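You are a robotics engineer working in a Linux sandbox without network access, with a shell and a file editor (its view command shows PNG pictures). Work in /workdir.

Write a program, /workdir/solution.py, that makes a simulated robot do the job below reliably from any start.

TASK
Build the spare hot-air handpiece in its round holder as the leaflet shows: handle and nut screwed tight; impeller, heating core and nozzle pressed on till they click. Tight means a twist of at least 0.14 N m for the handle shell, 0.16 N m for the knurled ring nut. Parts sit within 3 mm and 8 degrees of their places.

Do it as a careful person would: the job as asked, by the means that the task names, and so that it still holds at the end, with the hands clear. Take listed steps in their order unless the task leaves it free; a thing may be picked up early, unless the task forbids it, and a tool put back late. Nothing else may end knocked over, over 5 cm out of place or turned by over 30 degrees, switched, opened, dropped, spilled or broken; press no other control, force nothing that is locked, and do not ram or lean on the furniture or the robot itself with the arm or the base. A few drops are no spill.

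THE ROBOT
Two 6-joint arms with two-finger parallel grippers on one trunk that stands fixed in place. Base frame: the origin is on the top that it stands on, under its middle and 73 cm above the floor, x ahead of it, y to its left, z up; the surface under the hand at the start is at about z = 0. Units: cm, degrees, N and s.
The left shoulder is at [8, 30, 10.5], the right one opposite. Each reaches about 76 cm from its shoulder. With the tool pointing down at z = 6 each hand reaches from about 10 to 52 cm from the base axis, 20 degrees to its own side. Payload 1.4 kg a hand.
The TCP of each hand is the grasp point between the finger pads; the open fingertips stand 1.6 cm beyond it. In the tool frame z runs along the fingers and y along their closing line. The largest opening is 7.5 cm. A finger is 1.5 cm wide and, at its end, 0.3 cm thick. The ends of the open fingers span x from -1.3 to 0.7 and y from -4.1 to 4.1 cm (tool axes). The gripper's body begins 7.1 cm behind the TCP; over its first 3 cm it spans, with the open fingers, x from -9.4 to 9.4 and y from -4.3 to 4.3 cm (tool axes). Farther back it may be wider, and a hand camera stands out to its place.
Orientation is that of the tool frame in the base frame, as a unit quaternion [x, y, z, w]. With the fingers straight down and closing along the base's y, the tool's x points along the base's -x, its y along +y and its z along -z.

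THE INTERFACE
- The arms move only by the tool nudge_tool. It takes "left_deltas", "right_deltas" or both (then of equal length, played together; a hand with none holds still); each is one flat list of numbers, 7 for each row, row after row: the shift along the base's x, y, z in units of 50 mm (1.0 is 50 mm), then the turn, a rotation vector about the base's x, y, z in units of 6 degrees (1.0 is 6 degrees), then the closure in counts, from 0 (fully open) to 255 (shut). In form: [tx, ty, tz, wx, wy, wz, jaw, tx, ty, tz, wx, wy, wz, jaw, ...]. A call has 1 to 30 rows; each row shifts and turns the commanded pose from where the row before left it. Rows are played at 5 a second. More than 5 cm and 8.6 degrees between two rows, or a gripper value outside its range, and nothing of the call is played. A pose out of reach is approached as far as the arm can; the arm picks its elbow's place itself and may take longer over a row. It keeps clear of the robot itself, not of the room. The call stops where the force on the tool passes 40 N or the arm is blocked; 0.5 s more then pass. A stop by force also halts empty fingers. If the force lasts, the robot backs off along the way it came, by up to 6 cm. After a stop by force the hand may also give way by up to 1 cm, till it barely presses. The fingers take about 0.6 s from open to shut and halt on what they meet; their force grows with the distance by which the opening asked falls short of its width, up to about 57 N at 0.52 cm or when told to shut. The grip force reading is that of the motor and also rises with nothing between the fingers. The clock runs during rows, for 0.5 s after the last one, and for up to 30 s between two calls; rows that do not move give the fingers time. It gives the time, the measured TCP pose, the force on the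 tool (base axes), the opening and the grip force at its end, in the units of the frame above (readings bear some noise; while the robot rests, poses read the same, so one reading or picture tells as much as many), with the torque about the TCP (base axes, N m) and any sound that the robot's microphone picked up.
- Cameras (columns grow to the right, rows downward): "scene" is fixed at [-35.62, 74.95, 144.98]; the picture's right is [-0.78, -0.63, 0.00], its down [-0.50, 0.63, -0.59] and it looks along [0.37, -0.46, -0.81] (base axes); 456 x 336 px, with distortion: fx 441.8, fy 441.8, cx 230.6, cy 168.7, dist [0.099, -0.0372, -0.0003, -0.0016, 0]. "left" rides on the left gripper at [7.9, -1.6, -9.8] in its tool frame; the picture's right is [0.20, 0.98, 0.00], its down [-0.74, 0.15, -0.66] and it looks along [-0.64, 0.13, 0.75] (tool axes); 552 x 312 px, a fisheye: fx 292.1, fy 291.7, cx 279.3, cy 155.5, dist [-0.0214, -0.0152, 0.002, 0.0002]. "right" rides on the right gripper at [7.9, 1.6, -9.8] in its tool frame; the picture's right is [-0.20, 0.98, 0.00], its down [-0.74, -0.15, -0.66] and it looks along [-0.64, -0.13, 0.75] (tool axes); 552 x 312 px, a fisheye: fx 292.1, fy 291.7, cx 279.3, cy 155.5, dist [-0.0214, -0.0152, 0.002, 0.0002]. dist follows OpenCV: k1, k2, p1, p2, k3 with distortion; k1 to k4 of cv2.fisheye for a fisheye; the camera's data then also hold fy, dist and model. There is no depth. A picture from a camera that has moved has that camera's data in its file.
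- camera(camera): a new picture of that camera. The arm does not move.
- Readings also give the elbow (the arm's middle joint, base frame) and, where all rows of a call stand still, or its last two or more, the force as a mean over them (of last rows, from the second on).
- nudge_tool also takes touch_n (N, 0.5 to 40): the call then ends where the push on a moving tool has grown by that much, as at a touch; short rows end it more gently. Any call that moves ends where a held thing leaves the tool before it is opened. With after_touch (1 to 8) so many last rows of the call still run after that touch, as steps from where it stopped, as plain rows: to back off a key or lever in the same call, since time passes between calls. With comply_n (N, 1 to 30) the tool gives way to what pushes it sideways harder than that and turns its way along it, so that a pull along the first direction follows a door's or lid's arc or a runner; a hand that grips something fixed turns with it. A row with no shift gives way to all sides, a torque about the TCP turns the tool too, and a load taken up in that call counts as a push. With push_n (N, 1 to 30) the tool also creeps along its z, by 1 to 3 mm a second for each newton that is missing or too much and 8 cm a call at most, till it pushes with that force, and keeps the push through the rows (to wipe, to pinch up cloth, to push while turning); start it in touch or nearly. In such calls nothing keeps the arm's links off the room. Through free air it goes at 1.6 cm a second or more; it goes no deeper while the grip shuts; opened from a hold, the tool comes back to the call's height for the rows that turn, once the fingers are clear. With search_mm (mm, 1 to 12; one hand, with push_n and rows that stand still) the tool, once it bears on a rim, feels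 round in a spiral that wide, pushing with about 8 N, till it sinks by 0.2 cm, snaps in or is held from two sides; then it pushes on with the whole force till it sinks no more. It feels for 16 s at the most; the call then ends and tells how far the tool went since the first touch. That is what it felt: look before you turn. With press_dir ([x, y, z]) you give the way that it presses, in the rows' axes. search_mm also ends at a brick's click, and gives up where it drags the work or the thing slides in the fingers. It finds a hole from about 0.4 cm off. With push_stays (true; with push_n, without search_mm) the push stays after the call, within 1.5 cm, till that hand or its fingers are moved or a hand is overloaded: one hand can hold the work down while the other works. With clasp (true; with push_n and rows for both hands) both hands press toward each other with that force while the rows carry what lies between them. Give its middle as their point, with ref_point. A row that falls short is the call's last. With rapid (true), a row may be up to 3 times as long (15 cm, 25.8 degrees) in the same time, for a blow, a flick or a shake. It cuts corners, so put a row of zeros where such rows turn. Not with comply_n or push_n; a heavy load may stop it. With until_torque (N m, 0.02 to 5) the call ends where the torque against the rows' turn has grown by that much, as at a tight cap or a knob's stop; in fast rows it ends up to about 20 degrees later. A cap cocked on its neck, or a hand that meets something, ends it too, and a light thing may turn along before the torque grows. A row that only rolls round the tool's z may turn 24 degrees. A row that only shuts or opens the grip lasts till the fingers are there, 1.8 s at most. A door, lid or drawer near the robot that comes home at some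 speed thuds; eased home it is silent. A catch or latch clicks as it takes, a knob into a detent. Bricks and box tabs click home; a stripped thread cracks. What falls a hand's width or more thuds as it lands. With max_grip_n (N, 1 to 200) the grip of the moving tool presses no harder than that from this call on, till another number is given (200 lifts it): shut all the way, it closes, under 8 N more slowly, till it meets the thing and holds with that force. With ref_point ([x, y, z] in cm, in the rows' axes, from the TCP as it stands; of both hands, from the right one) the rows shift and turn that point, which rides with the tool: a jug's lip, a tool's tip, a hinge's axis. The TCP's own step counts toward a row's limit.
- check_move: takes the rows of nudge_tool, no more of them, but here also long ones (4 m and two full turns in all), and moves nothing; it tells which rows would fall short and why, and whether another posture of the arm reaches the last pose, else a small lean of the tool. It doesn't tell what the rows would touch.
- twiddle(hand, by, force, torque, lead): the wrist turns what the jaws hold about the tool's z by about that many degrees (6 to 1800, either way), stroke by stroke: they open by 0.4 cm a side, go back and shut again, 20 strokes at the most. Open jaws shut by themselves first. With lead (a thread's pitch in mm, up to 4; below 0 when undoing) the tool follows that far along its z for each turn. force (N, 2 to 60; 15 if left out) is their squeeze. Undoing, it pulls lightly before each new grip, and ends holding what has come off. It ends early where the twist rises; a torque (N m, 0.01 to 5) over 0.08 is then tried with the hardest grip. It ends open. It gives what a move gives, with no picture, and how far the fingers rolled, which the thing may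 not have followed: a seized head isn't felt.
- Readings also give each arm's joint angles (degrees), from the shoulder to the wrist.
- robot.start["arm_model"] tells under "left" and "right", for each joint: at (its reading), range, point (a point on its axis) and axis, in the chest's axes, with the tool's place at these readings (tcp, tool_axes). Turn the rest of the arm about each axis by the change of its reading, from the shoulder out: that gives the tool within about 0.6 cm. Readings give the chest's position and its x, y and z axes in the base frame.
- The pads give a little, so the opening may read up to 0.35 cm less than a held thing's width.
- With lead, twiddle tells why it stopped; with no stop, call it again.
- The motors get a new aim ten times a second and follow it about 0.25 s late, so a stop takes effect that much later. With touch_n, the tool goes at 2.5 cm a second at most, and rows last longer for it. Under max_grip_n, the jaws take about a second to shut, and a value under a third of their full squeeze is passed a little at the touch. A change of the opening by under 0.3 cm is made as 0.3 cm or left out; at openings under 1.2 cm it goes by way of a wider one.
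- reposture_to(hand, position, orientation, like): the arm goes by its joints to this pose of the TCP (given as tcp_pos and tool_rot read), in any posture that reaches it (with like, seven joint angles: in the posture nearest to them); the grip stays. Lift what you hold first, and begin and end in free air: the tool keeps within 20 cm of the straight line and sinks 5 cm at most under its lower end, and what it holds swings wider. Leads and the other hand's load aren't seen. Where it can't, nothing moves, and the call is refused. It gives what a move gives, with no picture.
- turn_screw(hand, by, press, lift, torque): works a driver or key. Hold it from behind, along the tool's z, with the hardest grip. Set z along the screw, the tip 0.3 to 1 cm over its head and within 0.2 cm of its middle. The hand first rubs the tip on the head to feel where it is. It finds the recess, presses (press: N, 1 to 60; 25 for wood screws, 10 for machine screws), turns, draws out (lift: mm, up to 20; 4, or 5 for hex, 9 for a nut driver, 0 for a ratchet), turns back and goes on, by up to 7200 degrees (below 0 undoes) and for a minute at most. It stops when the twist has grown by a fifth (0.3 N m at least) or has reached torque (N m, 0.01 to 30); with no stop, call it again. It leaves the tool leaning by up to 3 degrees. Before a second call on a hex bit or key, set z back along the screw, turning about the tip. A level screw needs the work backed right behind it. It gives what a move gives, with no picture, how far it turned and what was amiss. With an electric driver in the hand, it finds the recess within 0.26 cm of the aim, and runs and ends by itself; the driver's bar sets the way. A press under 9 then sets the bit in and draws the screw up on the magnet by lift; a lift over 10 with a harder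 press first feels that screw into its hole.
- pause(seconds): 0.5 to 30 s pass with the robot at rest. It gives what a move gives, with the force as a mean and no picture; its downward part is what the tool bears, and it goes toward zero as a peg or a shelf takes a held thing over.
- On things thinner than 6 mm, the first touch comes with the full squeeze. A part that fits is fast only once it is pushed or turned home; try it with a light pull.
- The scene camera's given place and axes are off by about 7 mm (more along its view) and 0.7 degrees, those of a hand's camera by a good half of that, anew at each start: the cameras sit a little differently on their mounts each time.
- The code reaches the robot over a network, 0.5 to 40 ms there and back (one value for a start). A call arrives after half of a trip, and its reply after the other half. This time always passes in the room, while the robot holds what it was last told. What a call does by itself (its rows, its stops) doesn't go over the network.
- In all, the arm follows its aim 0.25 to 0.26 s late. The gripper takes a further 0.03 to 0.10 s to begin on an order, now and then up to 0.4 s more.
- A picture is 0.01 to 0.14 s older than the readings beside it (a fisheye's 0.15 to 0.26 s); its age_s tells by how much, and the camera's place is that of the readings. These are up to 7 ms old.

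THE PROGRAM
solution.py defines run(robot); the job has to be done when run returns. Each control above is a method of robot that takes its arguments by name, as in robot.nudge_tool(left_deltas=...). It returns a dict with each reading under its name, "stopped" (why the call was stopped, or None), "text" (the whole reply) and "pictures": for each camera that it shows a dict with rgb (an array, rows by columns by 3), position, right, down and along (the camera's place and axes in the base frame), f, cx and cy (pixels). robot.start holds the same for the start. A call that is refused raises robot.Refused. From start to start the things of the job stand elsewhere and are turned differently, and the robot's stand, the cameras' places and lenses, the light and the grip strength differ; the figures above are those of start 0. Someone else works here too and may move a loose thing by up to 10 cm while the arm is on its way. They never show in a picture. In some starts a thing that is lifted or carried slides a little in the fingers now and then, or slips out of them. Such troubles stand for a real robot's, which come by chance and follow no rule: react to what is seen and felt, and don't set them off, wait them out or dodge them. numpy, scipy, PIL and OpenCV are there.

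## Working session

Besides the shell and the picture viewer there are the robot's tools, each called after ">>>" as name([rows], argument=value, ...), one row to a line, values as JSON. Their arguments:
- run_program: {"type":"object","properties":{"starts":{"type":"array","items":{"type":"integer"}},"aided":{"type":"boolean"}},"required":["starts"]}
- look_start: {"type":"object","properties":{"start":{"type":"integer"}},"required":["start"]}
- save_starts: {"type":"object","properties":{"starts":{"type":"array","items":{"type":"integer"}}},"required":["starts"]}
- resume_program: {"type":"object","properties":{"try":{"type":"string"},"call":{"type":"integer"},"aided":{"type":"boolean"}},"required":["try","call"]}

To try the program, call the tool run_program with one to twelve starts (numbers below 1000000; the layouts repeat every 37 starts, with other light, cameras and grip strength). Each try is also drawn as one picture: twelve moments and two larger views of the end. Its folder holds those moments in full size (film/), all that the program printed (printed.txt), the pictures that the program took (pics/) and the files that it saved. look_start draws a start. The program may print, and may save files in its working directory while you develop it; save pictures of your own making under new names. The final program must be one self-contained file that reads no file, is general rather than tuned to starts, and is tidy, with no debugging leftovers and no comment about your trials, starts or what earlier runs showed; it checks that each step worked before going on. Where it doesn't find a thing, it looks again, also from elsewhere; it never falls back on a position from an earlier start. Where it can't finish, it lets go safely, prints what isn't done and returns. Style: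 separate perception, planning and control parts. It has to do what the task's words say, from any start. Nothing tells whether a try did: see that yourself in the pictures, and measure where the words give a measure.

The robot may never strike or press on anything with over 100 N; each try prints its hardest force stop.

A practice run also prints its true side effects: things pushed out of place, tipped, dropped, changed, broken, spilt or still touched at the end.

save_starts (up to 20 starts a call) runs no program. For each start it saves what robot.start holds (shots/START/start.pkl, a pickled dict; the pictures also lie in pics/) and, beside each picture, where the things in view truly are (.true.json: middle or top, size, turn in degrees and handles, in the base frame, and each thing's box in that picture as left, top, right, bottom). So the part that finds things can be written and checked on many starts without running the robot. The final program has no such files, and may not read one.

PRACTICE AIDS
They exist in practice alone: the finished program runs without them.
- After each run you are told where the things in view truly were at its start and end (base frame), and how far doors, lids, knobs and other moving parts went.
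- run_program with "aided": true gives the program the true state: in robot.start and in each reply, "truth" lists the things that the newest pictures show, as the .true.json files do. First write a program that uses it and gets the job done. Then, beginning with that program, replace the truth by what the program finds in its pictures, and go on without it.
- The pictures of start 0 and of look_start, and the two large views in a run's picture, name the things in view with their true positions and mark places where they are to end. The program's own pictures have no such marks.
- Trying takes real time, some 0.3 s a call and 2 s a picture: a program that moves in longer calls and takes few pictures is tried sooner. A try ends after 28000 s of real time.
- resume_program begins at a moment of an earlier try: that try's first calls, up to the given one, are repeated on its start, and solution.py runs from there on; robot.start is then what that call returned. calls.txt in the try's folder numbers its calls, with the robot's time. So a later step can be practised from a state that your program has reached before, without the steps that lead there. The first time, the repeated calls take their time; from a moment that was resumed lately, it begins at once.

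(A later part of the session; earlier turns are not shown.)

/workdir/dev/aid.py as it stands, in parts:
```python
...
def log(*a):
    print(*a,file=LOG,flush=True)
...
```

```bash
cd /workdir && cat > dev/show.sh <<'E'
#!/bin/bash
awk -v a=$3 -v b=$4 '{n=$1; if($1=="[call") n=$2; if(n+0>=a && n+0<=b) print}' runs/$1_start$2/log.txt | grep -v " slid \|   press" | cut -c1-${5:-200}; echo ---
E
chmod +x dev/show.sh; dev/show.sh 036 18 120 260; dev/show.sh 036 15 640 680;  dev/show.sh 036 15 960 1126; dev/show.sh 036 46 120 200; dev/show.sh 036 14 120 200
```

```text
120 t=192 w=348 HEIGHT drum z 0.81 tilt 0.4/0 err [-2.7 -2.8  0.1] yaw 1 | rel [ 0.2 -0.2] sup [0.46 0.63 0.48 0.65] play [0.2 0.1] exp 0.80 worth 0.40
120 t=192 w=348 done drum
120 t=192 w=350 PLAN motor cost 4.6 right early 0.3 skew 0 from [13.  0.  3.] tool [ 0.04  0.17 -0.98] -> [ 0.12  0.12 -0.98] to [33. -6.  1.]
124 t=202 w=354 take motor z 0.02 tilt 0.1/0 err [-4.3 -2.9  0.2] moved [-0.1  0.9  0.   0.   0.   0. ] worth 0.50
132 t=212 w=356 gripped 2.27 2.40 [ 0.2 -0.1 -0.4  0.   0.1  0. ]
137 t=220 w=362 measure motor z 6.37 tilt 0.7/0 err [-4.2 -3.7  0.7] | rel [1.7 3.1] sup [0.51 0.45 0.7  0.43] play [0.2 0.2]
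150 t=230 w=367 measure motor z 3.22 tilt 1.5/1 err [-3.1 -2.5  7.2] | rel [-1.  -0.8] sup [0.26 0.4  0.3  0.37] play [0.1 0.3]
161 t=239 w=371    down 1.93 [-0.33 -0.32] 3.20 [1.  2.  4.6]
167 t=248 w=378 measure motor z 0.44 tilt 12.7/2 err [ 10.7   1.3 -12.3] | rel [-18.1  -8.6] sup [0.47 0.16 0.46 0.36 0.13 0.43] play [0.3 0.2 0.4]
178 t=258 w=383    down 1.34 [-0.63 -0.92] 2.29 [1.1 1.1 0.6]
183 t=262 w=385 HEIGHT motor z 1.22 tilt 0.8/18 err [-10.5  -3.3  -1.9] | rel [ 0.3 -0.2] sup [0.13 0.48 0.16 0.45] play [0.2 0.8] exp 1.20 worth 0.03
190 t=280 w=393 HEIGHT motor z 1.44 tilt 16.2/18 err [-3.5 -3.4 -0.6] | rel [1.1 0.2] sup [0.39 0.42 0.59 0.49 0.67 0.49] play [0.2 0.2 0.1] exp 1.20 worth 0.51
190 t=280 w=394 PRESS 10.39 right [ 0.24  0.01 -0.97]
193 t=286 w=396 take motor z 1.51 tilt 16.4/18 err [-3.4 -3.6  0. ] moved [0. 0. 0. 0. 0. 0.] worth 0.00
203 t=299 w=402 measure motor z 1.61 tilt 19.3/18 err [-4.3 -3.2  0.6] | rel [ 1.9 -0.1] sup [0.59 0.39 0.43 0.48] play [0.3 0.2]
213 t=308 w=406    down 1.35 [-0.21  0.05] 1.70 [-0.8 -0.6  2. ]
216 t=312 w=407 SETBACK the motor had stuck @ ['finish']
218 t=312 w=408 HEIGHT motor z 1.17 tilt 0.3/0 err [-3.6 -3.3 -0.3] | rel [-0.3  0.2] sup [0.51 0.41 0.59 0.47] play [0.2 0.2] exp 1.20 worth 0.42
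218 t=312 w=409 done motor
218 t=312 w=411 PLAN damper cost 4.9 right early 1.5 skew 0 from [23.  2.  1.] tool [ 0.09  0.15 -0.98] -> [ 0.12  0.12 -0.98] to [33. -6.  2.]
222 t=322 w=414 take damper z 0.01 tilt 0.1/0 err [-3.6 -2.7  0.1] moved [-0.   0.4  0.   0.  -0.   0. ] worth 0.57
234 t=335 w=418 gripped 4.13 4.20 [-0.2  0.1 -0.2 -0.  -0.1  0.2]
239 t=343 w=423 measure damper z 7.83 tilt 0.3/1 err [-3.5 -2.7 -0.7] | rel [3.5 0.3] sup [0.45 0.54 0.56 0.4 ] play [0.2 0.3]
245 t=347 w=427 measure damper z 5.56 tilt 0.6/1 err [-3.6 -2.9 -0.4] | rel [-0.1  0.7] sup [0.43 0.17 0.64 0.39] play [0.4 0.3]
257 t=358 w=433    down 3.53 [-0.68  0.37] -0.06 [ 0.  -0.6  0.4]
---
643 t=864 w=688 HEIGHT barrel z 16.16 tilt 0.3/0 err [-2.6  5.7  1.6] | rel [-0.3  0.2] sup [ 0.65 -1.    0.64 -1.  ] play [0.1 0.1] exp 16.05 worth 0.63
643 t=864 w=689 done barrel
643 t=864 w=689 PLAN insulator cost 6.3 left early 0.0 skew 0 from [ 34. -16.   0.] tool [ 0.25 -0.43 -0.87] -> [ 0.44 -0.24 -0.87] to [33. 14. 16.]
647 t=873 w=693 take insulator z 0.01 tilt 0.1/0 err [2.3 2.  0.1] moved [-0.2 -1.4  0.  -0.  -0.  -0. ] worth 0.23
647 t=873 w=693 SETBACK a part is not where it was @ ['put_on', 'take']
654 t=893 w=702 found insulator z -0.00 tilt 0.0/0 err [ 2.  3. -0.] [ 33.8 -16.    0.4]
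654 t=893 w=702 PLAN insulator cost 6.5 left early 0.0 skew 0 from [ 34. -16.   0.] tool [ 0.25 -0.43 -0.87] -> [ 0.44 -0.24 -0.87] to [33. 14. 16.]
658 t=904 w=707 take insulator z -0.00 tilt 0.0/0 err [ 2.5  2.1 -0. ] moved [ 0.5 -0.8  0.  -0.   0.  -0. ] worth 0.24
658 t=904 w=707 SETBACK a part is not where it was @ ['put_on', 'take']
665 t=924 w=716 found insulator z -0.02 tilt 0.0/0 err [ 2.3  3.2 -0.2] [ 33.83 -15.98   0.38]
665 t=924 w=717 PLAN insulator cost 6.7 left early 0.0 skew 0 from [ 34. -16.   0.] tool [ 0.25 -0.43 -0.87] -> [ 0.44 -0.24 -0.87] to [33. 14. 16.]
669 t=934 w=720 take insulator z -0.02 tilt 0.0/0 err [ 2.6  2.1 -0.2] moved [ 0.3 -1.1  0.  -0.  -0.   0. ] worth 0.13
669 t=934 w=720 SETBACK a part is not where it was @ ['put_on', 'take']
676 t=954 w=730 found insulator z 0.00 tilt 0.0/0 err [2.4 2.9 0. ] [ 33.84 -16.01   0.4 ]
676 t=954 w=730 PLAN insulator cost 6.4 left early 0.0 skew 0 from [ 34. -16.   0.] tool [ 0.25 -0.43 -0.87] -> [ 0.44 -0.24 -0.87] to [33. 14. 16.]
680 t=965 w=734 take insulator z 0.00 tilt 0.0/0 err [2.3 2.5 0. ] moved [-0.1 -0.5  0.  -0.  -0.   0. ] worth 0.26
---
1029 t=1420 w=1032 HEIGHT nozzle z 23.41 tilt 0.5/115 err [ 27.8  78.  241.6] | rel [-0.2  0.4] sup [-1.   -1.    0.28  0.71] play [0.  0.1] exp 23.20 worth 0.23
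1036 t=1445 w=1040 HEIGHT nozzle z 23.66 tilt 0.1/115 err [ 26.   77.9 244.1] | rel [0.4 0.1] sup [0.19 0.71 0.13 0.5  0.23 0.72] play [0.1 0.1 0.2] exp 23.20 worth 0.11
1036 t=1445 w=1040 SETBACK the nozzle is not on the stack @ ['finish', 'height_on_stack']
1042 t=1459 w=1047 found nozzle z 1.95 tilt 115.9/115 err [-0.4  3.5  0.5] [30.06  7.05  1.15]
1042 t=1459 w=1049 PLAN nozzle cost 29.3 left early None skew 0 from [30.  7.  1.] tool [-0.04  0.06 -1.  ] -> [-0.03  0.05 -1.  ] to [25. -1.  2.]
1046 t=1471 w=1053 take nozzle z 1.93 tilt 115.1/115 err [-0.5  3.6  0.5] moved [ 0.   0.1 -0.2  0.6  0.5  0.2] worth 0.58
1053 t=1479 w=1056 gripped 2.98 3.12 [ 0.2  0.2 -0.8  0.  -0.1 -0.1]
1063 t=1490 w=1064 PLAN nozzle cost 20.7 left early None skew 0 from [24.  1.  1.] tool [ 0.36 -0.63 -0.69] -> [ 0.56  0.32 -0.77] to [23.  0.  1.]
1066 t=1495 w=1065 take nozzle z 1.99 tilt 116.4/115 err [ 1.5 -0.   0.7] moved [ 3.3 -4.5  0.   0.   0.1  0.2] worth 0.60
1077 t=1506 w=1069 gripped 2.98 3.12 [ 0.2 -0.4  0.4  0.1 -0.1  0. ]
1083 t=1515 TRUTH-MOVED nozzle [23.8, 0.1, 2.4] -> [22.6, -0.5, 1.9] tilt 28 0 last seen call 1082
1084 t=1518 w=1075 PLAN nozzle cost 9.5 left early 0.0 skew 0 from [23. -0.  2.] tool [ 0.32 -0.56 -0.77] -> [ 0.62 -0.16 -0.77] to [33. 14. 23.]
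1087 t=1524 w=1077 take nozzle z -0.00 tilt 0.0/0 err [ 0.7  0.6 -0.5] moved [-1.3 -3.9 -0.   0.  -0.  -0. ] worth 0.47
1094 t=1532 w=1080 gripped 3.00 3.12 [-0.  -0.6 -0.3  0.   0.  -0. ]
1099 t=1542 w=1091 measure nozzle z 24.84 tilt 1.8/1 err [-2.5  5.3 -0.1] | rel [-0.6  0.2] sup [0.5  0.59 0.57 0.58] play [0.2 0.1]
1106 t=1546 w=1097 measure nozzle z 23.74 tilt 0.7/1 err [-3.6  5.8 -1.1] | rel [ 0.3 -0.1] sup [0.54 0.62 0.57 0.55] play [0.3 0.1]
1111 t=1552 w=1103    down 23.15 [-1.72  1.26] 2.16 [-1.   0.4  3.6]
   [call 1119 t=1562] {}  | heard: snap
1124 t=1566 w=1121 HEIGHT nozzle z 22.22 tilt 0.7/0 err [-2.8  5.9 -0.3] | rel [-0.4  0.2] sup [0.54 0.6  0.54 0.33] play [0.2 0.1] exp 22.27 worth 0.54
1124 t=1566 w=1121 done nozzle
---
120 t=193 w=366 HEIGHT drum z 0.77 tilt 0.7/0 err [-4.   5.5 -0.3] yaw 1 | rel [-0.3  0.3] sup [0.41 0.68 0.61 0.56] play [0.1 0.1] exp 0.80 worth 0.45
120 t=193 w=366 done drum
120 t=193 w=368 PLAN motor cost 4.4 left early 0.3 skew 0 from [45. 14.  3.] tool [ 0.12 -0.12 -0.98] -> [ 0.13 -0.12 -0.98] to [33.  5.  1.]
124 t=204 w=371 take motor z -0.00 tilt 0.1/0 err [-6.3  8.8 -0. ] moved [-0.   0.3 -0.  -0.  -0.  -0. ] worth 0.57
136 t=216 w=375 gripped 2.30 2.40 [-0.5 -0.1  0.2 -0.2  0.1  0. ]
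141 t=224 w=380 measure motor z 5.36 tilt 0.5/0 err [-4.3  5.3 -0.4] | rel [-3.6 -0.3] sup [0.62 0.53 0.74 0.49] play [0.2 0.3]
153 t=233 w=385 measure motor z 3.09 tilt 5.1/1 err [-6.1  7.4  5.8] | rel [ 1.6 -2.3] sup [0.52 0.5  0.27 0.41] play [0.1 0.3]
164 t=243 w=389    down 1.88 [-0.46  0.64] 3.18 [-0.1  0.   4.4]
171 t=250 w=396 measure motor z 1.34 tilt 20.2/6 err [-11.3  10.1  -4.2] | rel [-1.   3.3] sup [0.33 0.38 0.38 0.42 0.18 0.41] play [0.4 0.4 0.2]
171 t=250 w=396 SETBACK a pose is out of the left arm's reach @ ['put_on', 'slide_on', 'lower', 'hover', 'settle', 'slide', 'trace']
178 t=263 TRUTH-MOVED motor [23.1, 16.6, 2.8] -> [22.4, 15.9, 2.6] tilt 25 0 last seen call 177
179 t=266 w=405 PLAN motor cost 4.1 left early 0.3 skew 0 from [22. 17.  3.] tool [-0.  0. -1.] -> [ 0. -0. -1.] to [33.  5.  1.]
182 t=271 w=408 take motor z -0.00 tilt 0.0/0 err [-6.2  3.4 -0. ] moved [ 2.4 -3.3 -0.  -0.  -0.   0. ] worth 0.50
187 t=278 w=410 gripped 2.30 2.40 [-0.5 -0.  -1.1  0.2  0.  -0. ]
192 t=288 w=416 measure motor z 6.42 tilt 1.0/1 err [-4.3  6.   1.2] | rel [2.8 1.2] sup [0.56 0.64 0.72 0.62] play [0.1 0.2]
---
123 t=196 w=354 take motor z 0.01 tilt 0.0/0 err [-0.5  3.3  0.1] moved [-0.  -0.5 -0.   0.  -0.  -0. ] worth 0.50
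134 t=207 w=359 gripped 2.28 2.40 [-0.7  0.7  3.2  0.3 -0.1  0.1]
139 t=215 w=363 measure motor z 5.67 tilt 0.9/0 err [-0.1  4.1  0.7] | rel [ 0.5 -1.1] sup [0.58 0.46 0.74 0.5 ] play [0.1 0.1]
145 t=220 w=367 measure motor z 2.95 tilt 3.1/1 err [-0.1  4.   3.4] | rel [-1.  -0.6] sup [0.44 0.46 0.51 0.39] play [0.1 0.2]
157 t=230 w=371    down 1.63 [-0.08 -1.08] 3.43 [-0.5 -1.2  1.9]
165 t=238 w=378 measure motor z 2.26 tilt 10.3/5 err [2.1 6.4 4.1] | rel [-4.9 -5.5] sup [0.51 0.44 0.38 0.38 0.44 0.48] play [0.1 0.2 0.2]
174 t=246 w=382    down 1.93 [-4.69 -4.08] 2.85 [3.4 2.5 7.2]
179 t=249 w=385 measure motor z 2.15 tilt 10.6/12 err [-1.1  3.2  2. ] | rel [3.8 3.3] sup [0.63 0.45 0.26 0.44] play [0.4 0.2]
184 t=254 w=388    down 1.52 [1.97 1.17] 2.65 [-1.  -0.7  2.1]
189 t=258 w=391 HEIGHT motor z 1.05 tilt 0.7/0 err [ 0.7  4.8 -1.5] | rel [-0.2 -0. ] sup [0.62 0.43 0.61 0.47] play [0.3 0. ] exp 1.20 worth 0.51
189 t=258 w=391 done motor
189 t=258 w=392 PLAN damper cost 4.9 right early 1.5 skew 0 from [24. 10.  1.] tool [ 0.05  0.17 -0.98] -> [ 0.12  0.12 -0.98] to [33. -6.  2.]
193 t=268 w=396 take damper z -0.00 tilt 0.1/0 err [-0.8  3.5 -0. ] moved [-0.1  0.1  0.   0.  -0.   0. ] worth 0.61
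---
```

```bash
cd /workdir/runs && python -c "
import cv2,numpy as np
A=[cv2.imread(f) for f in ['036_start18/v0150_meas_motor.jpg','036_start46/v0153_meas_motor.jpg','036_start14/v0145_meas_motor.jpg']]
B=np.hstack([cv2.resize(cv2.imread('036_start15/'+f),(360,360)) for f in ['v0647_take_insulator.jpg','v0658_take_insulator.jpg','v0669_take_insulator.jpg','v0680_take_insulator.jpg']])
cv2.imwrite('/tmp/a.png',np.vstack(A+[B]))"; grep -h -B1 "^150 .*measure" 036_start18/log.txt;  grep -h -B1 "^153 .*measure" 036_start46/log.txt; head -1 036_start15/log.txt; ../dev/show.sh 2>/dev/null; cd ..; dev/show.sh 036 18 715 740;  dev/show.sh 036 18 955 975
```

```text
150 t=230 w=367 slid [-1.9 -0.2 -5.7  0.1  1.3 -0. ]
150 t=230 w=367 measure motor z 3.22 tilt 1.5/1 err [-3.1 -2.5  7.2] | rel [-1.  -0.8] sup [0.26 0.4  0.3  0.37] play [0.1 0.3]
153 t=233 w=385 slid [-0.5 -0.4 -6.4 -0.2 -5.5  0. ]
153 t=233 w=385 measure motor z 3.09 tilt 5.1/1 err [-6.1  7.4  5.8] | rel [ 1.6 -2.3] sup [0.52 0.5  0.27 0.41] play [0.1 0.3]
74 t=106 w=284 survey holder [32.81 14.49 -0.01] missing ['nozzle'] furniture 8
---
716 t=926 w=740    down 16.15 [-1.13  2.31] 2.08 [-0.8  1.5  1. ]
721 t=930 w=744 HEIGHT barrel z 16.08 tilt 0.2/0 err [-3.1 -2.1  0.8] | rel [-0.1  0.2] sup [ 0.6  -1.    0.61 -1.  ] play [0.1 0.1] exp 16.05 worth 0.59
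721 t=930 w=744 done barrel
721 t=930 w=745 PLAN insulator cost 6.6 right early 0.0 skew 0 from [ 15. -11.   0.] tool [ 0.43  0.25 -0.87] -> [ 0.35  0.35 -0.87] to [33. -6. 16.]
725 t=938 w=748 take insulator z 0.00 tilt 0.0/0 err [-3.1 -3.3  0. ] moved [ 1.1  0.5  0.  -0.  -0.   0. ] worth 0.24
725 t=938 w=748 SETBACK a part is not where it was @ ['put_on', 'take']
731 t=952 w=755 found insulator z 0.00 tilt 0.0/0 err [-4.2 -3.8  0. ] [ 15.48 -10.58   0.4 ]
731 t=952 w=756 PLAN insulator cost 6.6 right early 0.0 skew 0 from [ 15. -11.   0.] tool [ 0.43  0.25 -0.87] -> [ 0.35  0.35 -0.87] to [33. -6. 16.]
734 t=958 w=758 take insulator z 0.00 tilt 0.0/0 err [-3.2 -3.2  0. ] moved [ 1.   0.6  0.   0.   0.  -0. ] worth 0.26
---
959 t=1284 w=992 HEIGHT guard z 17.73 tilt 0.4/0 err [-4.2 -2.8  0.3] | rel [ 0.  -0.2] sup [0.45 0.39 0.64 0.49] play [0.1 0.2] exp 17.68 worth 0.53
959 t=1284 w=992 done guard
959 t=1284 w=994 PLAN nozzle cost 18.9 right early None skew 0 from [ 15. -34.   2.] tool [-0.09  0.15 -0.98] -> [ 0.09 -0.15 -0.98] to [16. -2. -0.]
963 t=1296 w=997 take nozzle z 0.01 tilt 0.0/115 err [ -3.8 -14.6   7.6] moved [-0.1 -1.3 -0.   0.  -0.  -0. ] worth 0.17
963 t=1296 w=997 SETBACK a part is not where it was @ ['put_on', 'take']
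969 t=1310 w=1004 found nozzle z 1.96 tilt 115.9/115 err [-4.1 -5.5  0.5] [ 14.69 -33.45   1.15]
969 t=1310 w=1006 PLAN nozzle cost 33.9 right early None skew 0 from [ 15. -33.   1.] tool [-0.15  0.42 -0.89] -> [-0.1   0.39 -0.92] to [ 18. -16.   2.]
972 t=1317 w=1009 take nozzle z 1.94 tilt 115.3/115 err [-4.  -5.8  0.5] moved [-0.1 -0.4 -0.2  0.6 -0.3 -0.5] worth 0.47
---
```

View /tmp/a.png

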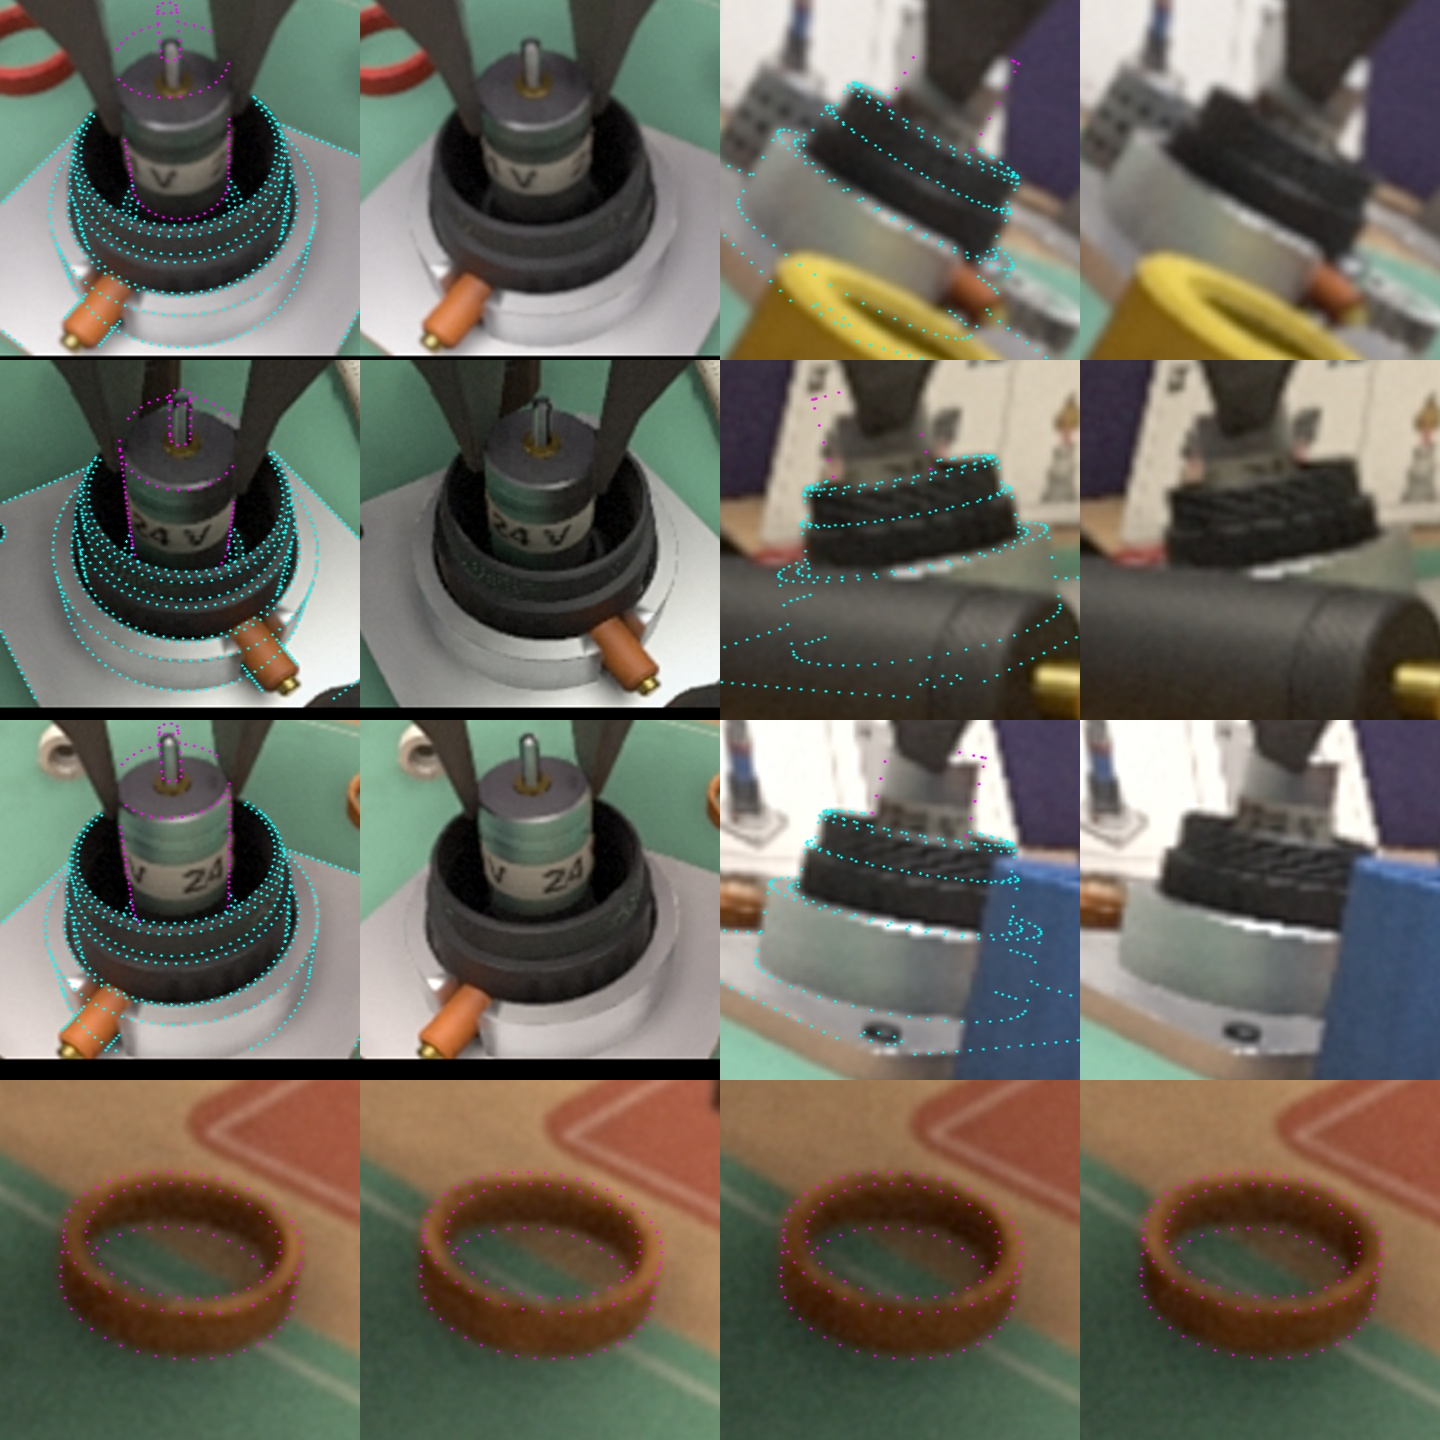

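```bash
cd /workdir && wc -l src/*.py dev/*.py && cat src/b_perception.py
```

```text
   438 src/a_geometry.py
   448 src/b_perception.py
   336 src/c_search.py
   654 src/d_planning.py
   197 src/e_control.py
   576 src/f_job.py
    88 dev/aid.py
    35 dev/ba1.py
    31 dev/base.py
    40 dev/base2.py
    14 dev/c1.py
    12 dev/cam.py
    28 dev/cm.py
    32 dev/cm2.py
    14 dev/crops.py
    12 dev/e1.py
    23 dev/e2.py
     8 dev/ed.py
    27 dev/err1.py
    29 dev/fing.py
    14 dev/fing2.py
    46 dev/fing3.py
   161 dev/fit0.py
    11 dev/full.py
    13 dev/h1.py
    18 dev/k1.py
    34 dev/kin.py
    16 dev/leaf.py
    39 dev/lib.py
   119 dev/m0.py
    47 dev/m1.py
    17 dev/m2.py
    19 dev/m3.py
    13 dev/mk.py
     5 dev/mont.py
    44 dev/p1.py
    16 dev/p2.py
    12 dev/p3.py
    14 dev/p4.py
    14 dev/p5.py
    10 dev/pecks.py
    22 dev/rel.py
    25 dev/sc1.py
    15 dev/sc10.py
    18 dev/sc11.py
    16 dev/sc2.py
    18 dev/sc3.py
    22 dev/sc4.py
    25 dev/sc5.py
    28 dev/sc6.py
    17 dev/sc7.py
    12 dev/sc8.py
    22 dev/sc9.py
    24 dev/sh1.py
    51 dev/sh2.py
    13 dev/show.py
    13 dev/strokes.py
    10 dev/sum.py
    42 dev/sv.py
    24 dev/t.py
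    55 dev/t1.py
     8 dev/t10.py
    27 dev/t11.py
    17 dev/t12.py
    10 dev/t13.py
    11 dev/t14.py
    12 dev/t15.py
    12 dev/t16.py
    11 dev/t17.py
    12 dev/t18.py
     9 dev/t19.py
    22 dev/t2.py
    31 dev/t20.py
    21 dev/t3.py
    12 dev/t4.py
     9 dev/t5.py
    22 dev/t6.py
     9 dev/t7.py
     6 dev/t8.py
    11 dev/t9.py
    11 dev/tab.py
     9 dev/v1.py
    19 dev/v2.py
  4507 total


# ======================================================================================================================
# Perception: pictures, the fit of outlines to their edges, and the arms' calibration
# ======================================================================================================================

class Calibration:
    """How an arm's true pose follows from its readings.

    The values: six joint offsets, a shift and a tilt of the base, the camera's seat, and four joints' sag per cm of lever.
    """

    USUAL = np.r_[np.zeros(10), -0.9 * DEG, np.zeros(6), np.array([0.005, 0.01, 0.035, 0.07]) * DEG]
    SPREAD = np.r_[np.full(6, 2.5 * DEG), np.full(3, 1.0), np.full(2, 0.7 * DEG), np.full(3, 0.3), np.full(3, 0.3 * DEG),
                   np.array([0.01, 0.015, 0.015, 0.04]) * DEG]
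    HAND_MASS = np.array([-3.0, 0, -10])

    def __init__(self, chain, side):
        self.chain, self.side, self.values = chain, side, self.USUAL.copy()

    @property
    def footing(self):
        tilt = turn(np.r_[self.values[9:11], 0])
        return make_pose(self.chain.base - tilt @ self.chain.base + self.values[6:9], tilt)

    @property
    def mount(self):
        return nudged(CAMERA_MOUNT[self.side], self.values[11:17])

    def offsets(self, q):
        return self.values[:6] + np.r_[0, self.values[17:], 0] * self.chain.levers(q, self.HAND_MASS)

    def frames(self, q):
        return self.footing @ self.chain.frames(q + self.offsets(q))

    def tool(self, q):
        return self.frames(q)[..., 6, :, :]

    def solve(self, pose):
        """The joint readings at which the tool truly has this pose."""
        q = self.chain.solve(inverse(self.footing) @ pose)
        return q - self.offsets(q - self.offsets(q))

    def jacobian(self, q, point):
        """The twist about a point that rides with the camera, for a change of each of the values."""
        frames = self.frames(q)
        axes = np.vstack([Chain.axes_of(frames), np.eye(3)[:2]])
        pivots = np.vstack([frames[:6, :3, 3], frames[[0, 0], :3, 3]])
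        jacobian = np.zeros((6, len(self.values)))
        jacobian[:, [0, 1, 2, 3, 4, 5, 9, 10]] = np.vstack([np.cross(axes, point - pivots).T, axes.T])
        jacobian[:3, 6:9] = np.eye(3)
        jacobian[:3, 11:14] = jacobian[3:, 14:17] = frames[6, :3, :3]
        jacobian[:, 17:] = jacobian[:, 1:5] * self.chain.levers(q, self.HAND_MASS)[1:5]
        return jacobian


class Body:
    """A thing with its estimated pose, the pose it is expected in, and how far off that may be."""

    def __init__(self, name, pose):
        self.name, self.shape, self.pose, self.doubt = name, SHAPES[name], pose, 0.1
        self.expect(0.1, 0.1 * DEG)

    @property
    def axis(self):
        return self.pose[:3, 2]

    @property
    def foot(self):
        return self.pose[:3, 3]

    @property
    def middle(self):
        return self.at(self.shape.height / 2)

    @property
    def bounds(self):
        extent = self.shape.span * np.sqrt(np.maximum(1 - self.axis ** 2, 0)) + self.shape.height / 2 * np.abs(self.axis)
        return self.middle - extent, self.middle + extent

    def at(self, height):
        return self.foot + self.axis * height

    def expect(self, shift, tilt, spin=1e-3, axes=np.eye(3), pivot=None, parent=None):
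        """Sets the prior: spreads of the pivot's shift and of the tilt along these axes, and of the spin.

        With a parent (another body, or the picture of the hand that holds it) the expected pose rides with that.
        """
        self.parent, self.expected = parent, self.pose if parent is None else inverse(parent.pose) @ self.pose
        lever = np.zeros(3) if pivot is None else pivot - self.foot
        rows = np.zeros((7, 6))
        rows[:3] = np.hstack([axes.T, np.cross(lever, axes.T)]) / np.reshape(shift, (-1, 1))
        rows[3:6, 3:] = axes.T @ (np.eye(3) - np.outer(self.axis, self.axis)) / np.reshape(tilt, (-1, 1))
        rows[6, 3:] = self.axis / spin
        self.stiffness = rows.T @ rows
        return self

    def add_prior(self, normal):
        terms, expected = [(self, np.eye(6))], self.expected
        if self.parent is not None:
            expected, carried = self.parent.pose @ expected, np.eye(6)
            carried[:3, 3:] = np.cross(self.foot - self.parent.pose[:3, 3], np.eye(3))
            terms.append((self.parent, -carried))
        normal.add(terms, twist_between(self.pose, expected), self.stiffness)

    def distance(self, points):
        return self.shape.distance(to_local(self.pose, points))


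class Picture:
    """A hand camera's picture, with the arm's readings at that moment, and the other arm's (calibration, joints, opening).

    Its play is the twist by which the camera is off from where the calibration has it; bias is the play to be expected.
    """

    PLAY = np.r_[np.full(3, 0.05), np.full(3, 0.12 * DEG)]

    def __init__(self, data, calibration, gap, slack, bias, other_arm):
        self.calibration, self.gap, self.other_arm = calibration, gap, other_arm
        self.rgb = data["rgb"]
        self.smooth = cv2.GaussianBlur(self.rgb.astype(np.float32), (0, 0), 0.6)
        self.focal, self.centre = np.array([data["f"], data["fy"]]), np.array([data["cx"], data["cy"]])
        self.lens = np.r_[np.array(data["dist"])[::-1], 1]
        axes = Rotation.from_matrix(np.array([data["right"], data["down"], data["along"]]).T).as_matrix()
        self.q = calibration.chain.solve(make_pose(data["position"], axes) @ inverse(CAMERA_MOUNT[calibration.side])) + slack
        self.play = self.bias = bias
        self.refresh()

    def refresh(self):
        self.pose = nudged(self.calibration.tool(self.q) @ self.calibration.mount, self.play)
        self.tool = self.pose @ inverse(self.calibration.mount)
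        self.eye = self.pose[:3, 3]

    def edges(self):
        return edge_field(self.smooth, 1.2)

    def project(self, points, camera=None):
        p = to_local(self.pose if camera is None else camera, points)
        off_axis = np.hypot(p[..., 0], p[..., 1]) + 1e-9
        angle = np.minimum(np.arctan2(off_axis, p[..., 2]), 1.4)
        return p[..., :2] * (angle * np.polyval(self.lens, angle * angle) / off_axis)[..., None] * self.focal + self.centre

    def rays(self, pixels):
        p = (pixels - self.centre) / self.focal
        bent = np.linalg.norm(p, axis=-1, keepdims=True) + 1e-9
        angle = bent
        for _ in range(6):
            angle = bent / np.polyval(self.lens, angle * angle)
        return np.concatenate([p / bent * np.sin(angle), np.cos(angle)], -1) @ self.pose[:3, :3].T

    def on_level(self, pixels, height):
        """Where the rays through these pixels meet a level plane."""
        rays = self.rays(pixels)
        return self.eye + rays * (height - self.eye[2]) / np.minimum(rays[..., 2:], -1e-3)

    def contains(self, pixels, border=3):
        size = np.array(self.rgb.shape[1::-1])
        inside = ((pixels > border) & (pixels < size - 1 - border)).all(-1)
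        return inside & (np.linalg.norm(pixels - self.centre, axis=-1) < 1.0 * self.focal[0])

    def hidden_by_arms(self, points):
        calibration, q, gap = self.other_arm
        frames = calibration.frames(q)
        links = np.vstack([link_spheres(frames), link_spheres(self.calibration.frames(self.q))]) - self.eye
        along = np.clip(unit(points - self.eye) @ links.T, 0, np.linalg.norm(points - self.eye, axis=1, keepdims=True) - 3)
        hidden = ((links ** 2).sum(1) - 2 * along * (unit(points - self.eye) @ links.T) + along ** 2 < 3.0 ** 2).any(1)
        hidden |= hand_hides(frames[6], gap, self.eye, points, 0.15, calibration.side)
        return hidden | hand_hides(self.tool, self.gap, self.eye, points, 0.08)

    def clear(self):
        """Per pixel, 1 where the picture shows the room and 0 where it shows the robot or the lens's rim."""
        pixels = np.dstack(np.meshgrid(*[np.arange(1.5, size, 4) for size in self.rgb.shape[1::-1]]))
        hidden = self.hidden_by_arms(self.eye + 45 * self.rays(pixels.reshape(-1, 2))).reshape(pixels.shape[:2])
        clear = cv2.erode((self.contains(pixels, 2) & ~hidden).astype(np.float32), np.ones((2, 2)))
        return cv2.resize(clear, self.rgb.shape[1::-1])

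    def sample(self, pixels, image=None):
        grid = np.atleast_3d(pixels if pixels.ndim == 3 else pixels[None]).astype(np.float32)
        values = cv2.remap(self.smooth if image is None else image, grid, None, cv2.INTER_LINEAR,
                           borderMode=cv2.BORDER_REPLICATE)
        return values if pixels.ndim == 3 else values[0]

    def edge_profile(self, pixels, normals, reach):
        """Steps along the normals and the contrast across them there; contrast along them counts against it."""
        steps = np.arange(-reach - 0.5, reach + 0.75, 0.5)
        along = normals[:, ::-1] * (-1, 1)
        left, middle, right = (self.sample((pixels + k * along)[:, None] + steps[:, None] * normals[:, None])
                               for k in (-1, 0, 1))
        mean = (left + middle + right) / 3
        across = np.linalg.norm(mean[:, 2:] - mean[:, :-2], axis=2)
        lengthwise = np.linalg.norm(left - right, axis=2)[:, 1:-1] / 2
        scale = np.sqrt(mean[:, 1:-1].mean(2) + 25) / 2.2
        return steps[1:-1], across, np.maximum(across - lengthwise, 0) / scale

    def match(self, pixels, normals, width):
        """For each outline point, the distance to the likeliest edge along its normal, and that edge's worth (0 to 1)."""
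        steps, across, contrast = self.edge_profile(pixels, normals, max(np.ceil(2 * width), 2))
        peak = (across[:, 1:-1] >= across[:, :-2]) & (across[:, 1:-1] > across[:, 2:])
        score = peak * (contrast / (contrast + 1.5))[:, 1:-1] * np.exp(-0.5 * (steps[1:-1] / width) ** 2)
        i, k = np.arange(len(pixels)), score.argmax(1) + 1
        a, b, c = across[i, k - 1], across[i, k], across[i, k + 1]
        distance = steps[k] + 0.5 * np.clip(0.5 * (a - c) / np.minimum(a - 2 * b + c, -1e-6), -0.5, 0.5)
        return distance, (score.max(1) > 0.01) * contrast[i, k] ** 2 / (contrast[i, k] ** 2 + 1)


def hand_hides(tool, gap, eye, points, margin, whole_side=None):
    """Whether a hand stands between the eye and the points; with a side, its wrist and camera count too."""
    pieces = [(hull, tool @ frame, grow) for frame in finger_frames(gap)
              for hull, grow in ((FINGER_TIP, margin), (FINGER_ROOT, margin + 0.08))] + [(HAND_BODY, tool, margin + 0.2)]
    if whole_side:
        pieces += [(hull, tool, margin) for hull in (HAND_WRIST, CAMERA_STALK, CAMERA_HEAD[whole_side])]
    hidden = np.zeros(len(points), bool)
    for hull, pose, grow in pieces:
        hidden |= hull.hides(to_local(pose, eye), to_local(pose, points), grow)
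    return hidden


class Outline:
    """The points of a body's outline that a picture should show."""

    def __init__(self, picture, body, others=()):
        self.picture, self.body = picture, body
        distance = np.linalg.norm(body.middle - picture.eye)
        reach = body.shape.reach / distance
        self.points = self.tangents = np.zeros((0, 3))
        self.count = self.possible = 0
        if not picture.contains(picture.project(body.middle), -reach * 330) and reach < 0.3:
            if angle_between(body.middle - picture.eye, picture.pose[:3, 2]) > 1.0 + reach:
                return
        local, tangents = body.shape.outline(to_local(body.pose, picture.eye), max(0.2, distance / 75))
        points = to_world(body.pose, local)
        seen = picture.contains(picture.project(points))
        seen[seen] = ~picture.hidden_by_arms(points[seen])
        for other in others:
            span = reach + other.shape.reach / np.linalg.norm(other.middle - picture.eye)
            if other is not body and seen.any() and angle_between(other.middle - picture.eye, body.middle - picture.eye) < span:
                seen[seen] = ~other.shape.hides(to_local(other.pose, picture.eye), to_local(other.pose, points[seen]))
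        self.points, self.tangents, self.count, self.possible = local[seen], tangents[seen], seen.sum(), len(seen)

    def place(self, pose=None):
        """The points in the base frame, their pixels, and the outline's normals in the picture."""
        pose = self.body.pose if pose is None else pose
        points = to_world(pose, self.points)
        pixels = self.picture.project(points)
        along = unit(self.picture.project(to_world(pose, self.points + 0.01 * self.tangents)) - pixels)
        return points, pixels, along[..., ::-1] * (-1, 1)

    def beyond(self, radius):
        """Keeps only the points that are farther than this from the body's axis."""
        kept = np.hypot(*self.points[:, :2].T) > radius
        self.points, self.tangents, self.count = self.points[kept], self.tangents[kept], kept.sum()
        return self

    def fit(self, poses=None, shifts=0.0):
        """How well the outline lies on edges, summed over its points, for many poses or many shifts in the picture."""
        _, pixels, normals = self.place(poses)
        return (self.picture.sample(pixels + shifts, self.picture.edges) * double_angle(normals)).sum((1, 2))

    def support(self):
        """The share of the outline that lies on edges."""
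        distance, worth = self.picture.match(*self.place()[1:], 1.0)
        return float(np.mean(worth * np.exp(-(distance / 1.2) ** 2)))


def outlines_of(pictures, bodies, others=()):
    found = (Outline(picture, body, list(bodies) + list(others)) for picture in pictures for body in bodies)
    return [outline for outline in found if outline.count >= 8]


def slopes(picture, points, pixels, normals, camera=None):
    """How far each outline point moves along its normal (pixels) for a shift of one cm along each axis."""
    return np.stack([((picture.project(points + 1e-3 * e, camera) - pixels) * normals).sum(1) for e in np.eye(3)], 1) * 1e3


def finger_outline(gap, eye):
    """Points and tangents, in tool axes, on the edges of the fingers that stand out against the background."""
    points, tangents = [], []
    for frame in finger_frames(gap):
        inward = -to_local(frame, eye)[1]
        kinds = ["outer"] + ["far"] * bool(inward > 0.6) + ["near"] * bool(inward < -0.3)
        for a, b in (np.array(edge) for kind in kinds for edge in FINGER_EDGES[kind]):
            share = np.linspace(0.1, 0.85, int(np.linalg.norm(b - a) * 3) + 1)[:, None]
            points.append(to_world(frame, a + share * (b - a)))
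            tangents.append(np.tile(frame[:3, :3] @ unit(b - a), (len(share), 1)))
    return np.vstack(points), np.vstack(tangents)


class Normal:
    """The normal equations of one least-squares step, over blocks of unknowns that belong to objects."""

    def __init__(self, blocks):
        self.slots, size = {}, 0
        for owner, length in blocks:
            self.slots[id(owner)], size = np.arange(size, size + length), size + length
        self.matrix, self.vector = np.zeros((size, size)), np.zeros(size)

    def add(self, terms, residual, weight, doubt=None):
        """Adds equations; doubt is how the residuals may all be off together, by one unknown of unit spread."""
        terms = [(self.slots[id(owner)], jacobian) for owner, jacobian in terms if id(owner) in self.slots]
        if terms:
            slots, jacobian = np.concatenate([t[0] for t in terms]), np.hstack([t[1] for t in terms])
            weighted = jacobian.T @ weight if weight.ndim == 2 else jacobian.T * weight
            if doubt is not None:
                weighted = weighted - np.outer(weighted @ doubt, weight * doubt) / (1 + weight @ doubt ** 2)
            self.matrix[np.ix_(slots, slots)] += weighted @ jacobian
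            self.vector[slots] += weighted @ residual

    def solve(self):
        step = np.linalg.solve(self.matrix, self.vector)
        return lambda owner: step[self.slots[id(owner)]]

    def covariance(self, owner):
        slots = self.slots[id(owner)]
        return np.linalg.inv(self.matrix)[np.ix_(slots, slots)]


def edge_weight(distance, worth, width):
    """The weight of an edge point; neighbours along an outline share much of their error."""
    return worth / (1 + (distance / (0.6 * width)) ** 2) / (0.7 * width) ** 2


SIZE_DOUBT = 0.015


def adjust(pictures, free, fixed=(), widths=(3, 2, 1.5, 1, 1), calibrate=False, play=1.0, others=()):
    """Moves the free bodies, the cameras within their play and, if asked, the calibrations until outlines lie on edges."""
    calibrations = list({id(p.calibration): p.calibration for p in pictures}.values()) if calibrate else []
    bodies, normal, outlines = list(free) + list(fixed), None, []
    for n, width in enumerate(widths):
        if n % 2 == 0:
            outlines = outlines_of(pictures, bodies, others)
        normal = Normal([(c, len(c.values)) for c in calibrations] + [(x, 6) for x in list(free) + list(pictures) * (play > 0)])
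        for outline in outlines:
            picture, body = outline.picture, outline.body
            points, pixels, normals = outline.place()
            distance, worth = picture.match(pixels, normals, width)
            slope = slopes(picture, points, pixels, normals)
            by_camera = -np.hstack([slope, np.cross(points - picture.eye, slope)])
            terms = [(body, np.hstack([slope, np.cross(points - body.foot, slope)])), (picture, by_camera)]
            if calibrate:
                terms.append((picture.calibration, by_camera @ picture.calibration.jacobian(picture.q, picture.eye)))
            normal.add(terms, distance, edge_weight(distance, worth, width), SIZE_DOUBT * slope @ (body.middle - picture.eye))
        for picture in pictures if calibrate else ():
            add_finger_edges(normal, picture, min(width, 2), 3 / len(pictures))
        apply_step(normal, pictures, free, calibrations, play)
    return normal


def register(picture, bodies, others=(), reach=0.9):
    """Shifts the camera across its view, by up to the reach, to where the bodies' outlines lie best on edges."""
    outlines = outlines_of([picture], bodies, others)
    if outlines:
        shifts = box_corners(*[np.linspace(-reach, reach, 31)] * 2, [0])
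        scales = [picture.focal / np.linalg.norm(outline.place()[0] - picture.eye, axis=1, keepdims=True) for outline in outlines]
        fit = sum(outline.fit(shifts=-shifts[:, None, :2] * scale) for outline, scale in zip(outlines, scales))
        worth = fit / (sum(outline.count for outline in outlines) + 40) - 0.12 * (shifts ** 2).sum(1)
        picture.play = picture.play + np.r_[picture.pose[:3, :3] @ shifts[worth.argmax()], 0, 0, 0]
        picture.refresh()


def best_pose(pictures, body, poses, penalty=0.0, others=()):
    """Moves the body to the one of these poses in which its outline lies best on edges."""
    outlines = outlines_of(pictures, [body], others)
    if outlines:
        fit = np.mean([outline.fit(poses) / outline.count for outline in outlines], 0)
        body.pose = poses[(fit - penalty).argmax()]


def find_in_hand(pictures, part, tool, others):
    """Finds a held part where it may have slid or turned between the pads."""
    for reach, stride in ((1.2, 0.2), (0.2, 0.05)):
        pivot = part.at(to_local(part.pose, to_world(tool, 0.8 * EZ))[0, 2])
        lever = np.linalg.norm(pivot - part.middle) + part.shape.reach
        along, across, swung = box_corners(*[np.arange(-r, r + stride / 2, stride)
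                                             for r in (reach, min(reach, 0.6), stride * round(reach * lever / stride / 3))]).T
        moves = make_pose(pivot + along[:, None] * part.axis + across[:, None] * np.cross(tool[:3, 1], part.axis),
                          turn(swung[:, None] / lever * tool[:3, 1])) @ make_pose(-pivot)
        best_pose(pictures, part, moves @ part.pose, 0.05 * np.sqrt(along ** 2 + across ** 2 + (swung / 2) ** 2), others)


def find_along(sight, own, picture, part, others):
    """Moves a held part, and with it the camera of its own hand, along a line of sight to where a picture shows it."""
    start = part.foot
    best_pose([picture], part, shifted(part.pose, np.arange(-1.2, 1.21, 0.04)[:, None] * sight), others=others)
    own.play = own.bias = own.play + np.r_[part.foot - start, 0, 0, 0]
    own.refresh()


def add_finger_edges(normal, picture, width, share):
    mount = picture.calibration.mount
    points, tangents = finger_outline(picture.gap, mount[:3, 3])
    pixels = picture.project(points, mount)
    normals = unit(picture.project(points + 0.01 * tangents, mount) - pixels)[:, ::-1] * (-1, 1)
    distance, worth = picture.match(pixels, normals, width)
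    slope = slopes(picture, points, pixels, normals, mount)
    jacobian = np.zeros((len(points), len(picture.calibration.values)))
    jacobian[:, 11:17] = -np.hstack([slope, np.cross(points - mount[:3, 3], slope)])
    normal.add([(picture.calibration, jacobian)], distance, share * edge_weight(distance, worth, width))


def apply_step(normal, pictures, free, calibrations, play):
    """Adds the priors to the normal equations, solves them and moves everything by the result."""
    for calibration in calibrations:
        normal.add([(calibration, np.eye(len(calibration.values)))], calibration.USUAL - calibration.values,
                   calibration.SPREAD ** -2.0)
    for picture in pictures if play else ():
        normal.add([(picture, np.eye(6))], picture.bias - picture.play, (play * Picture.PLAY) ** -2.0)
    for body in free:
        body.add_prior(normal)
    step = normal.solve()
    for calibration in calibrations:
        calibration.values = calibration.values + step(calibration)
    for picture in pictures:
        picture.play = picture.play + (step(picture) if play else 0)
        picture.refresh()
    for body in free:
        body.pose = nudged(body.pose, step(body))


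def find_camera_seat(pictures):
    """A first value for the camera's seat on the hand: where the fingers' edges lie in all of these pictures."""
    calibration = pictures[0].calibration
    field = np.mean([edge_field(picture.smooth, 1.5) for picture in pictures], 0)
    nominal = CAMERA_MOUNT[calibration.side]
    points, tangents = finger_outline(pictures[0].gap, nominal[:3, 3])
    best = np.zeros(3)
    for span in (0.9, 0.15):
        shifts = best + box_corners(*[np.linspace(-span, span, 19)] * 3)
        pixels = pictures[0].project(points - shifts[:, None], nominal)
        along = unit(pictures[0].project(points - shifts[:, None] + 0.01 * tangents, nominal) - pixels)
        best = shifts[(pictures[0].sample(pixels, field) * double_angle(along[..., ::-1] * (-1, 1))).sum((1, 2)).argmax()]
    calibration.values[11:14] = best
    for picture in pictures:
        picture.refresh()


def double_angle(normals):
    return np.stack([normals[..., 0] ** 2 - normals[..., 1] ** 2, 2 * normals[..., 0] * normals[..., 1]], -1)


def edge_field(image, blur):
    """Per pixel, the direction across the local edge as a doubled angle, with a length of 0 (flat) to 1 (a clear edge)."""
    gx, gy = cv2.Sobel(image, -1, 1, 0) / 8, cv2.Sobel(image, -1, 0, 1) / 8
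    xx, xy, yy = (gx * gx).sum(2), (gx * gy).sum(2), (gy * gy).sum(2)
    field = np.dstack([xx - yy, 2 * xy]) / (xx + yy + 0.25 * (image.mean(2) + 25))[..., None]
    return cv2.GaussianBlur(field, (0, 0), blur) if blur else field
```

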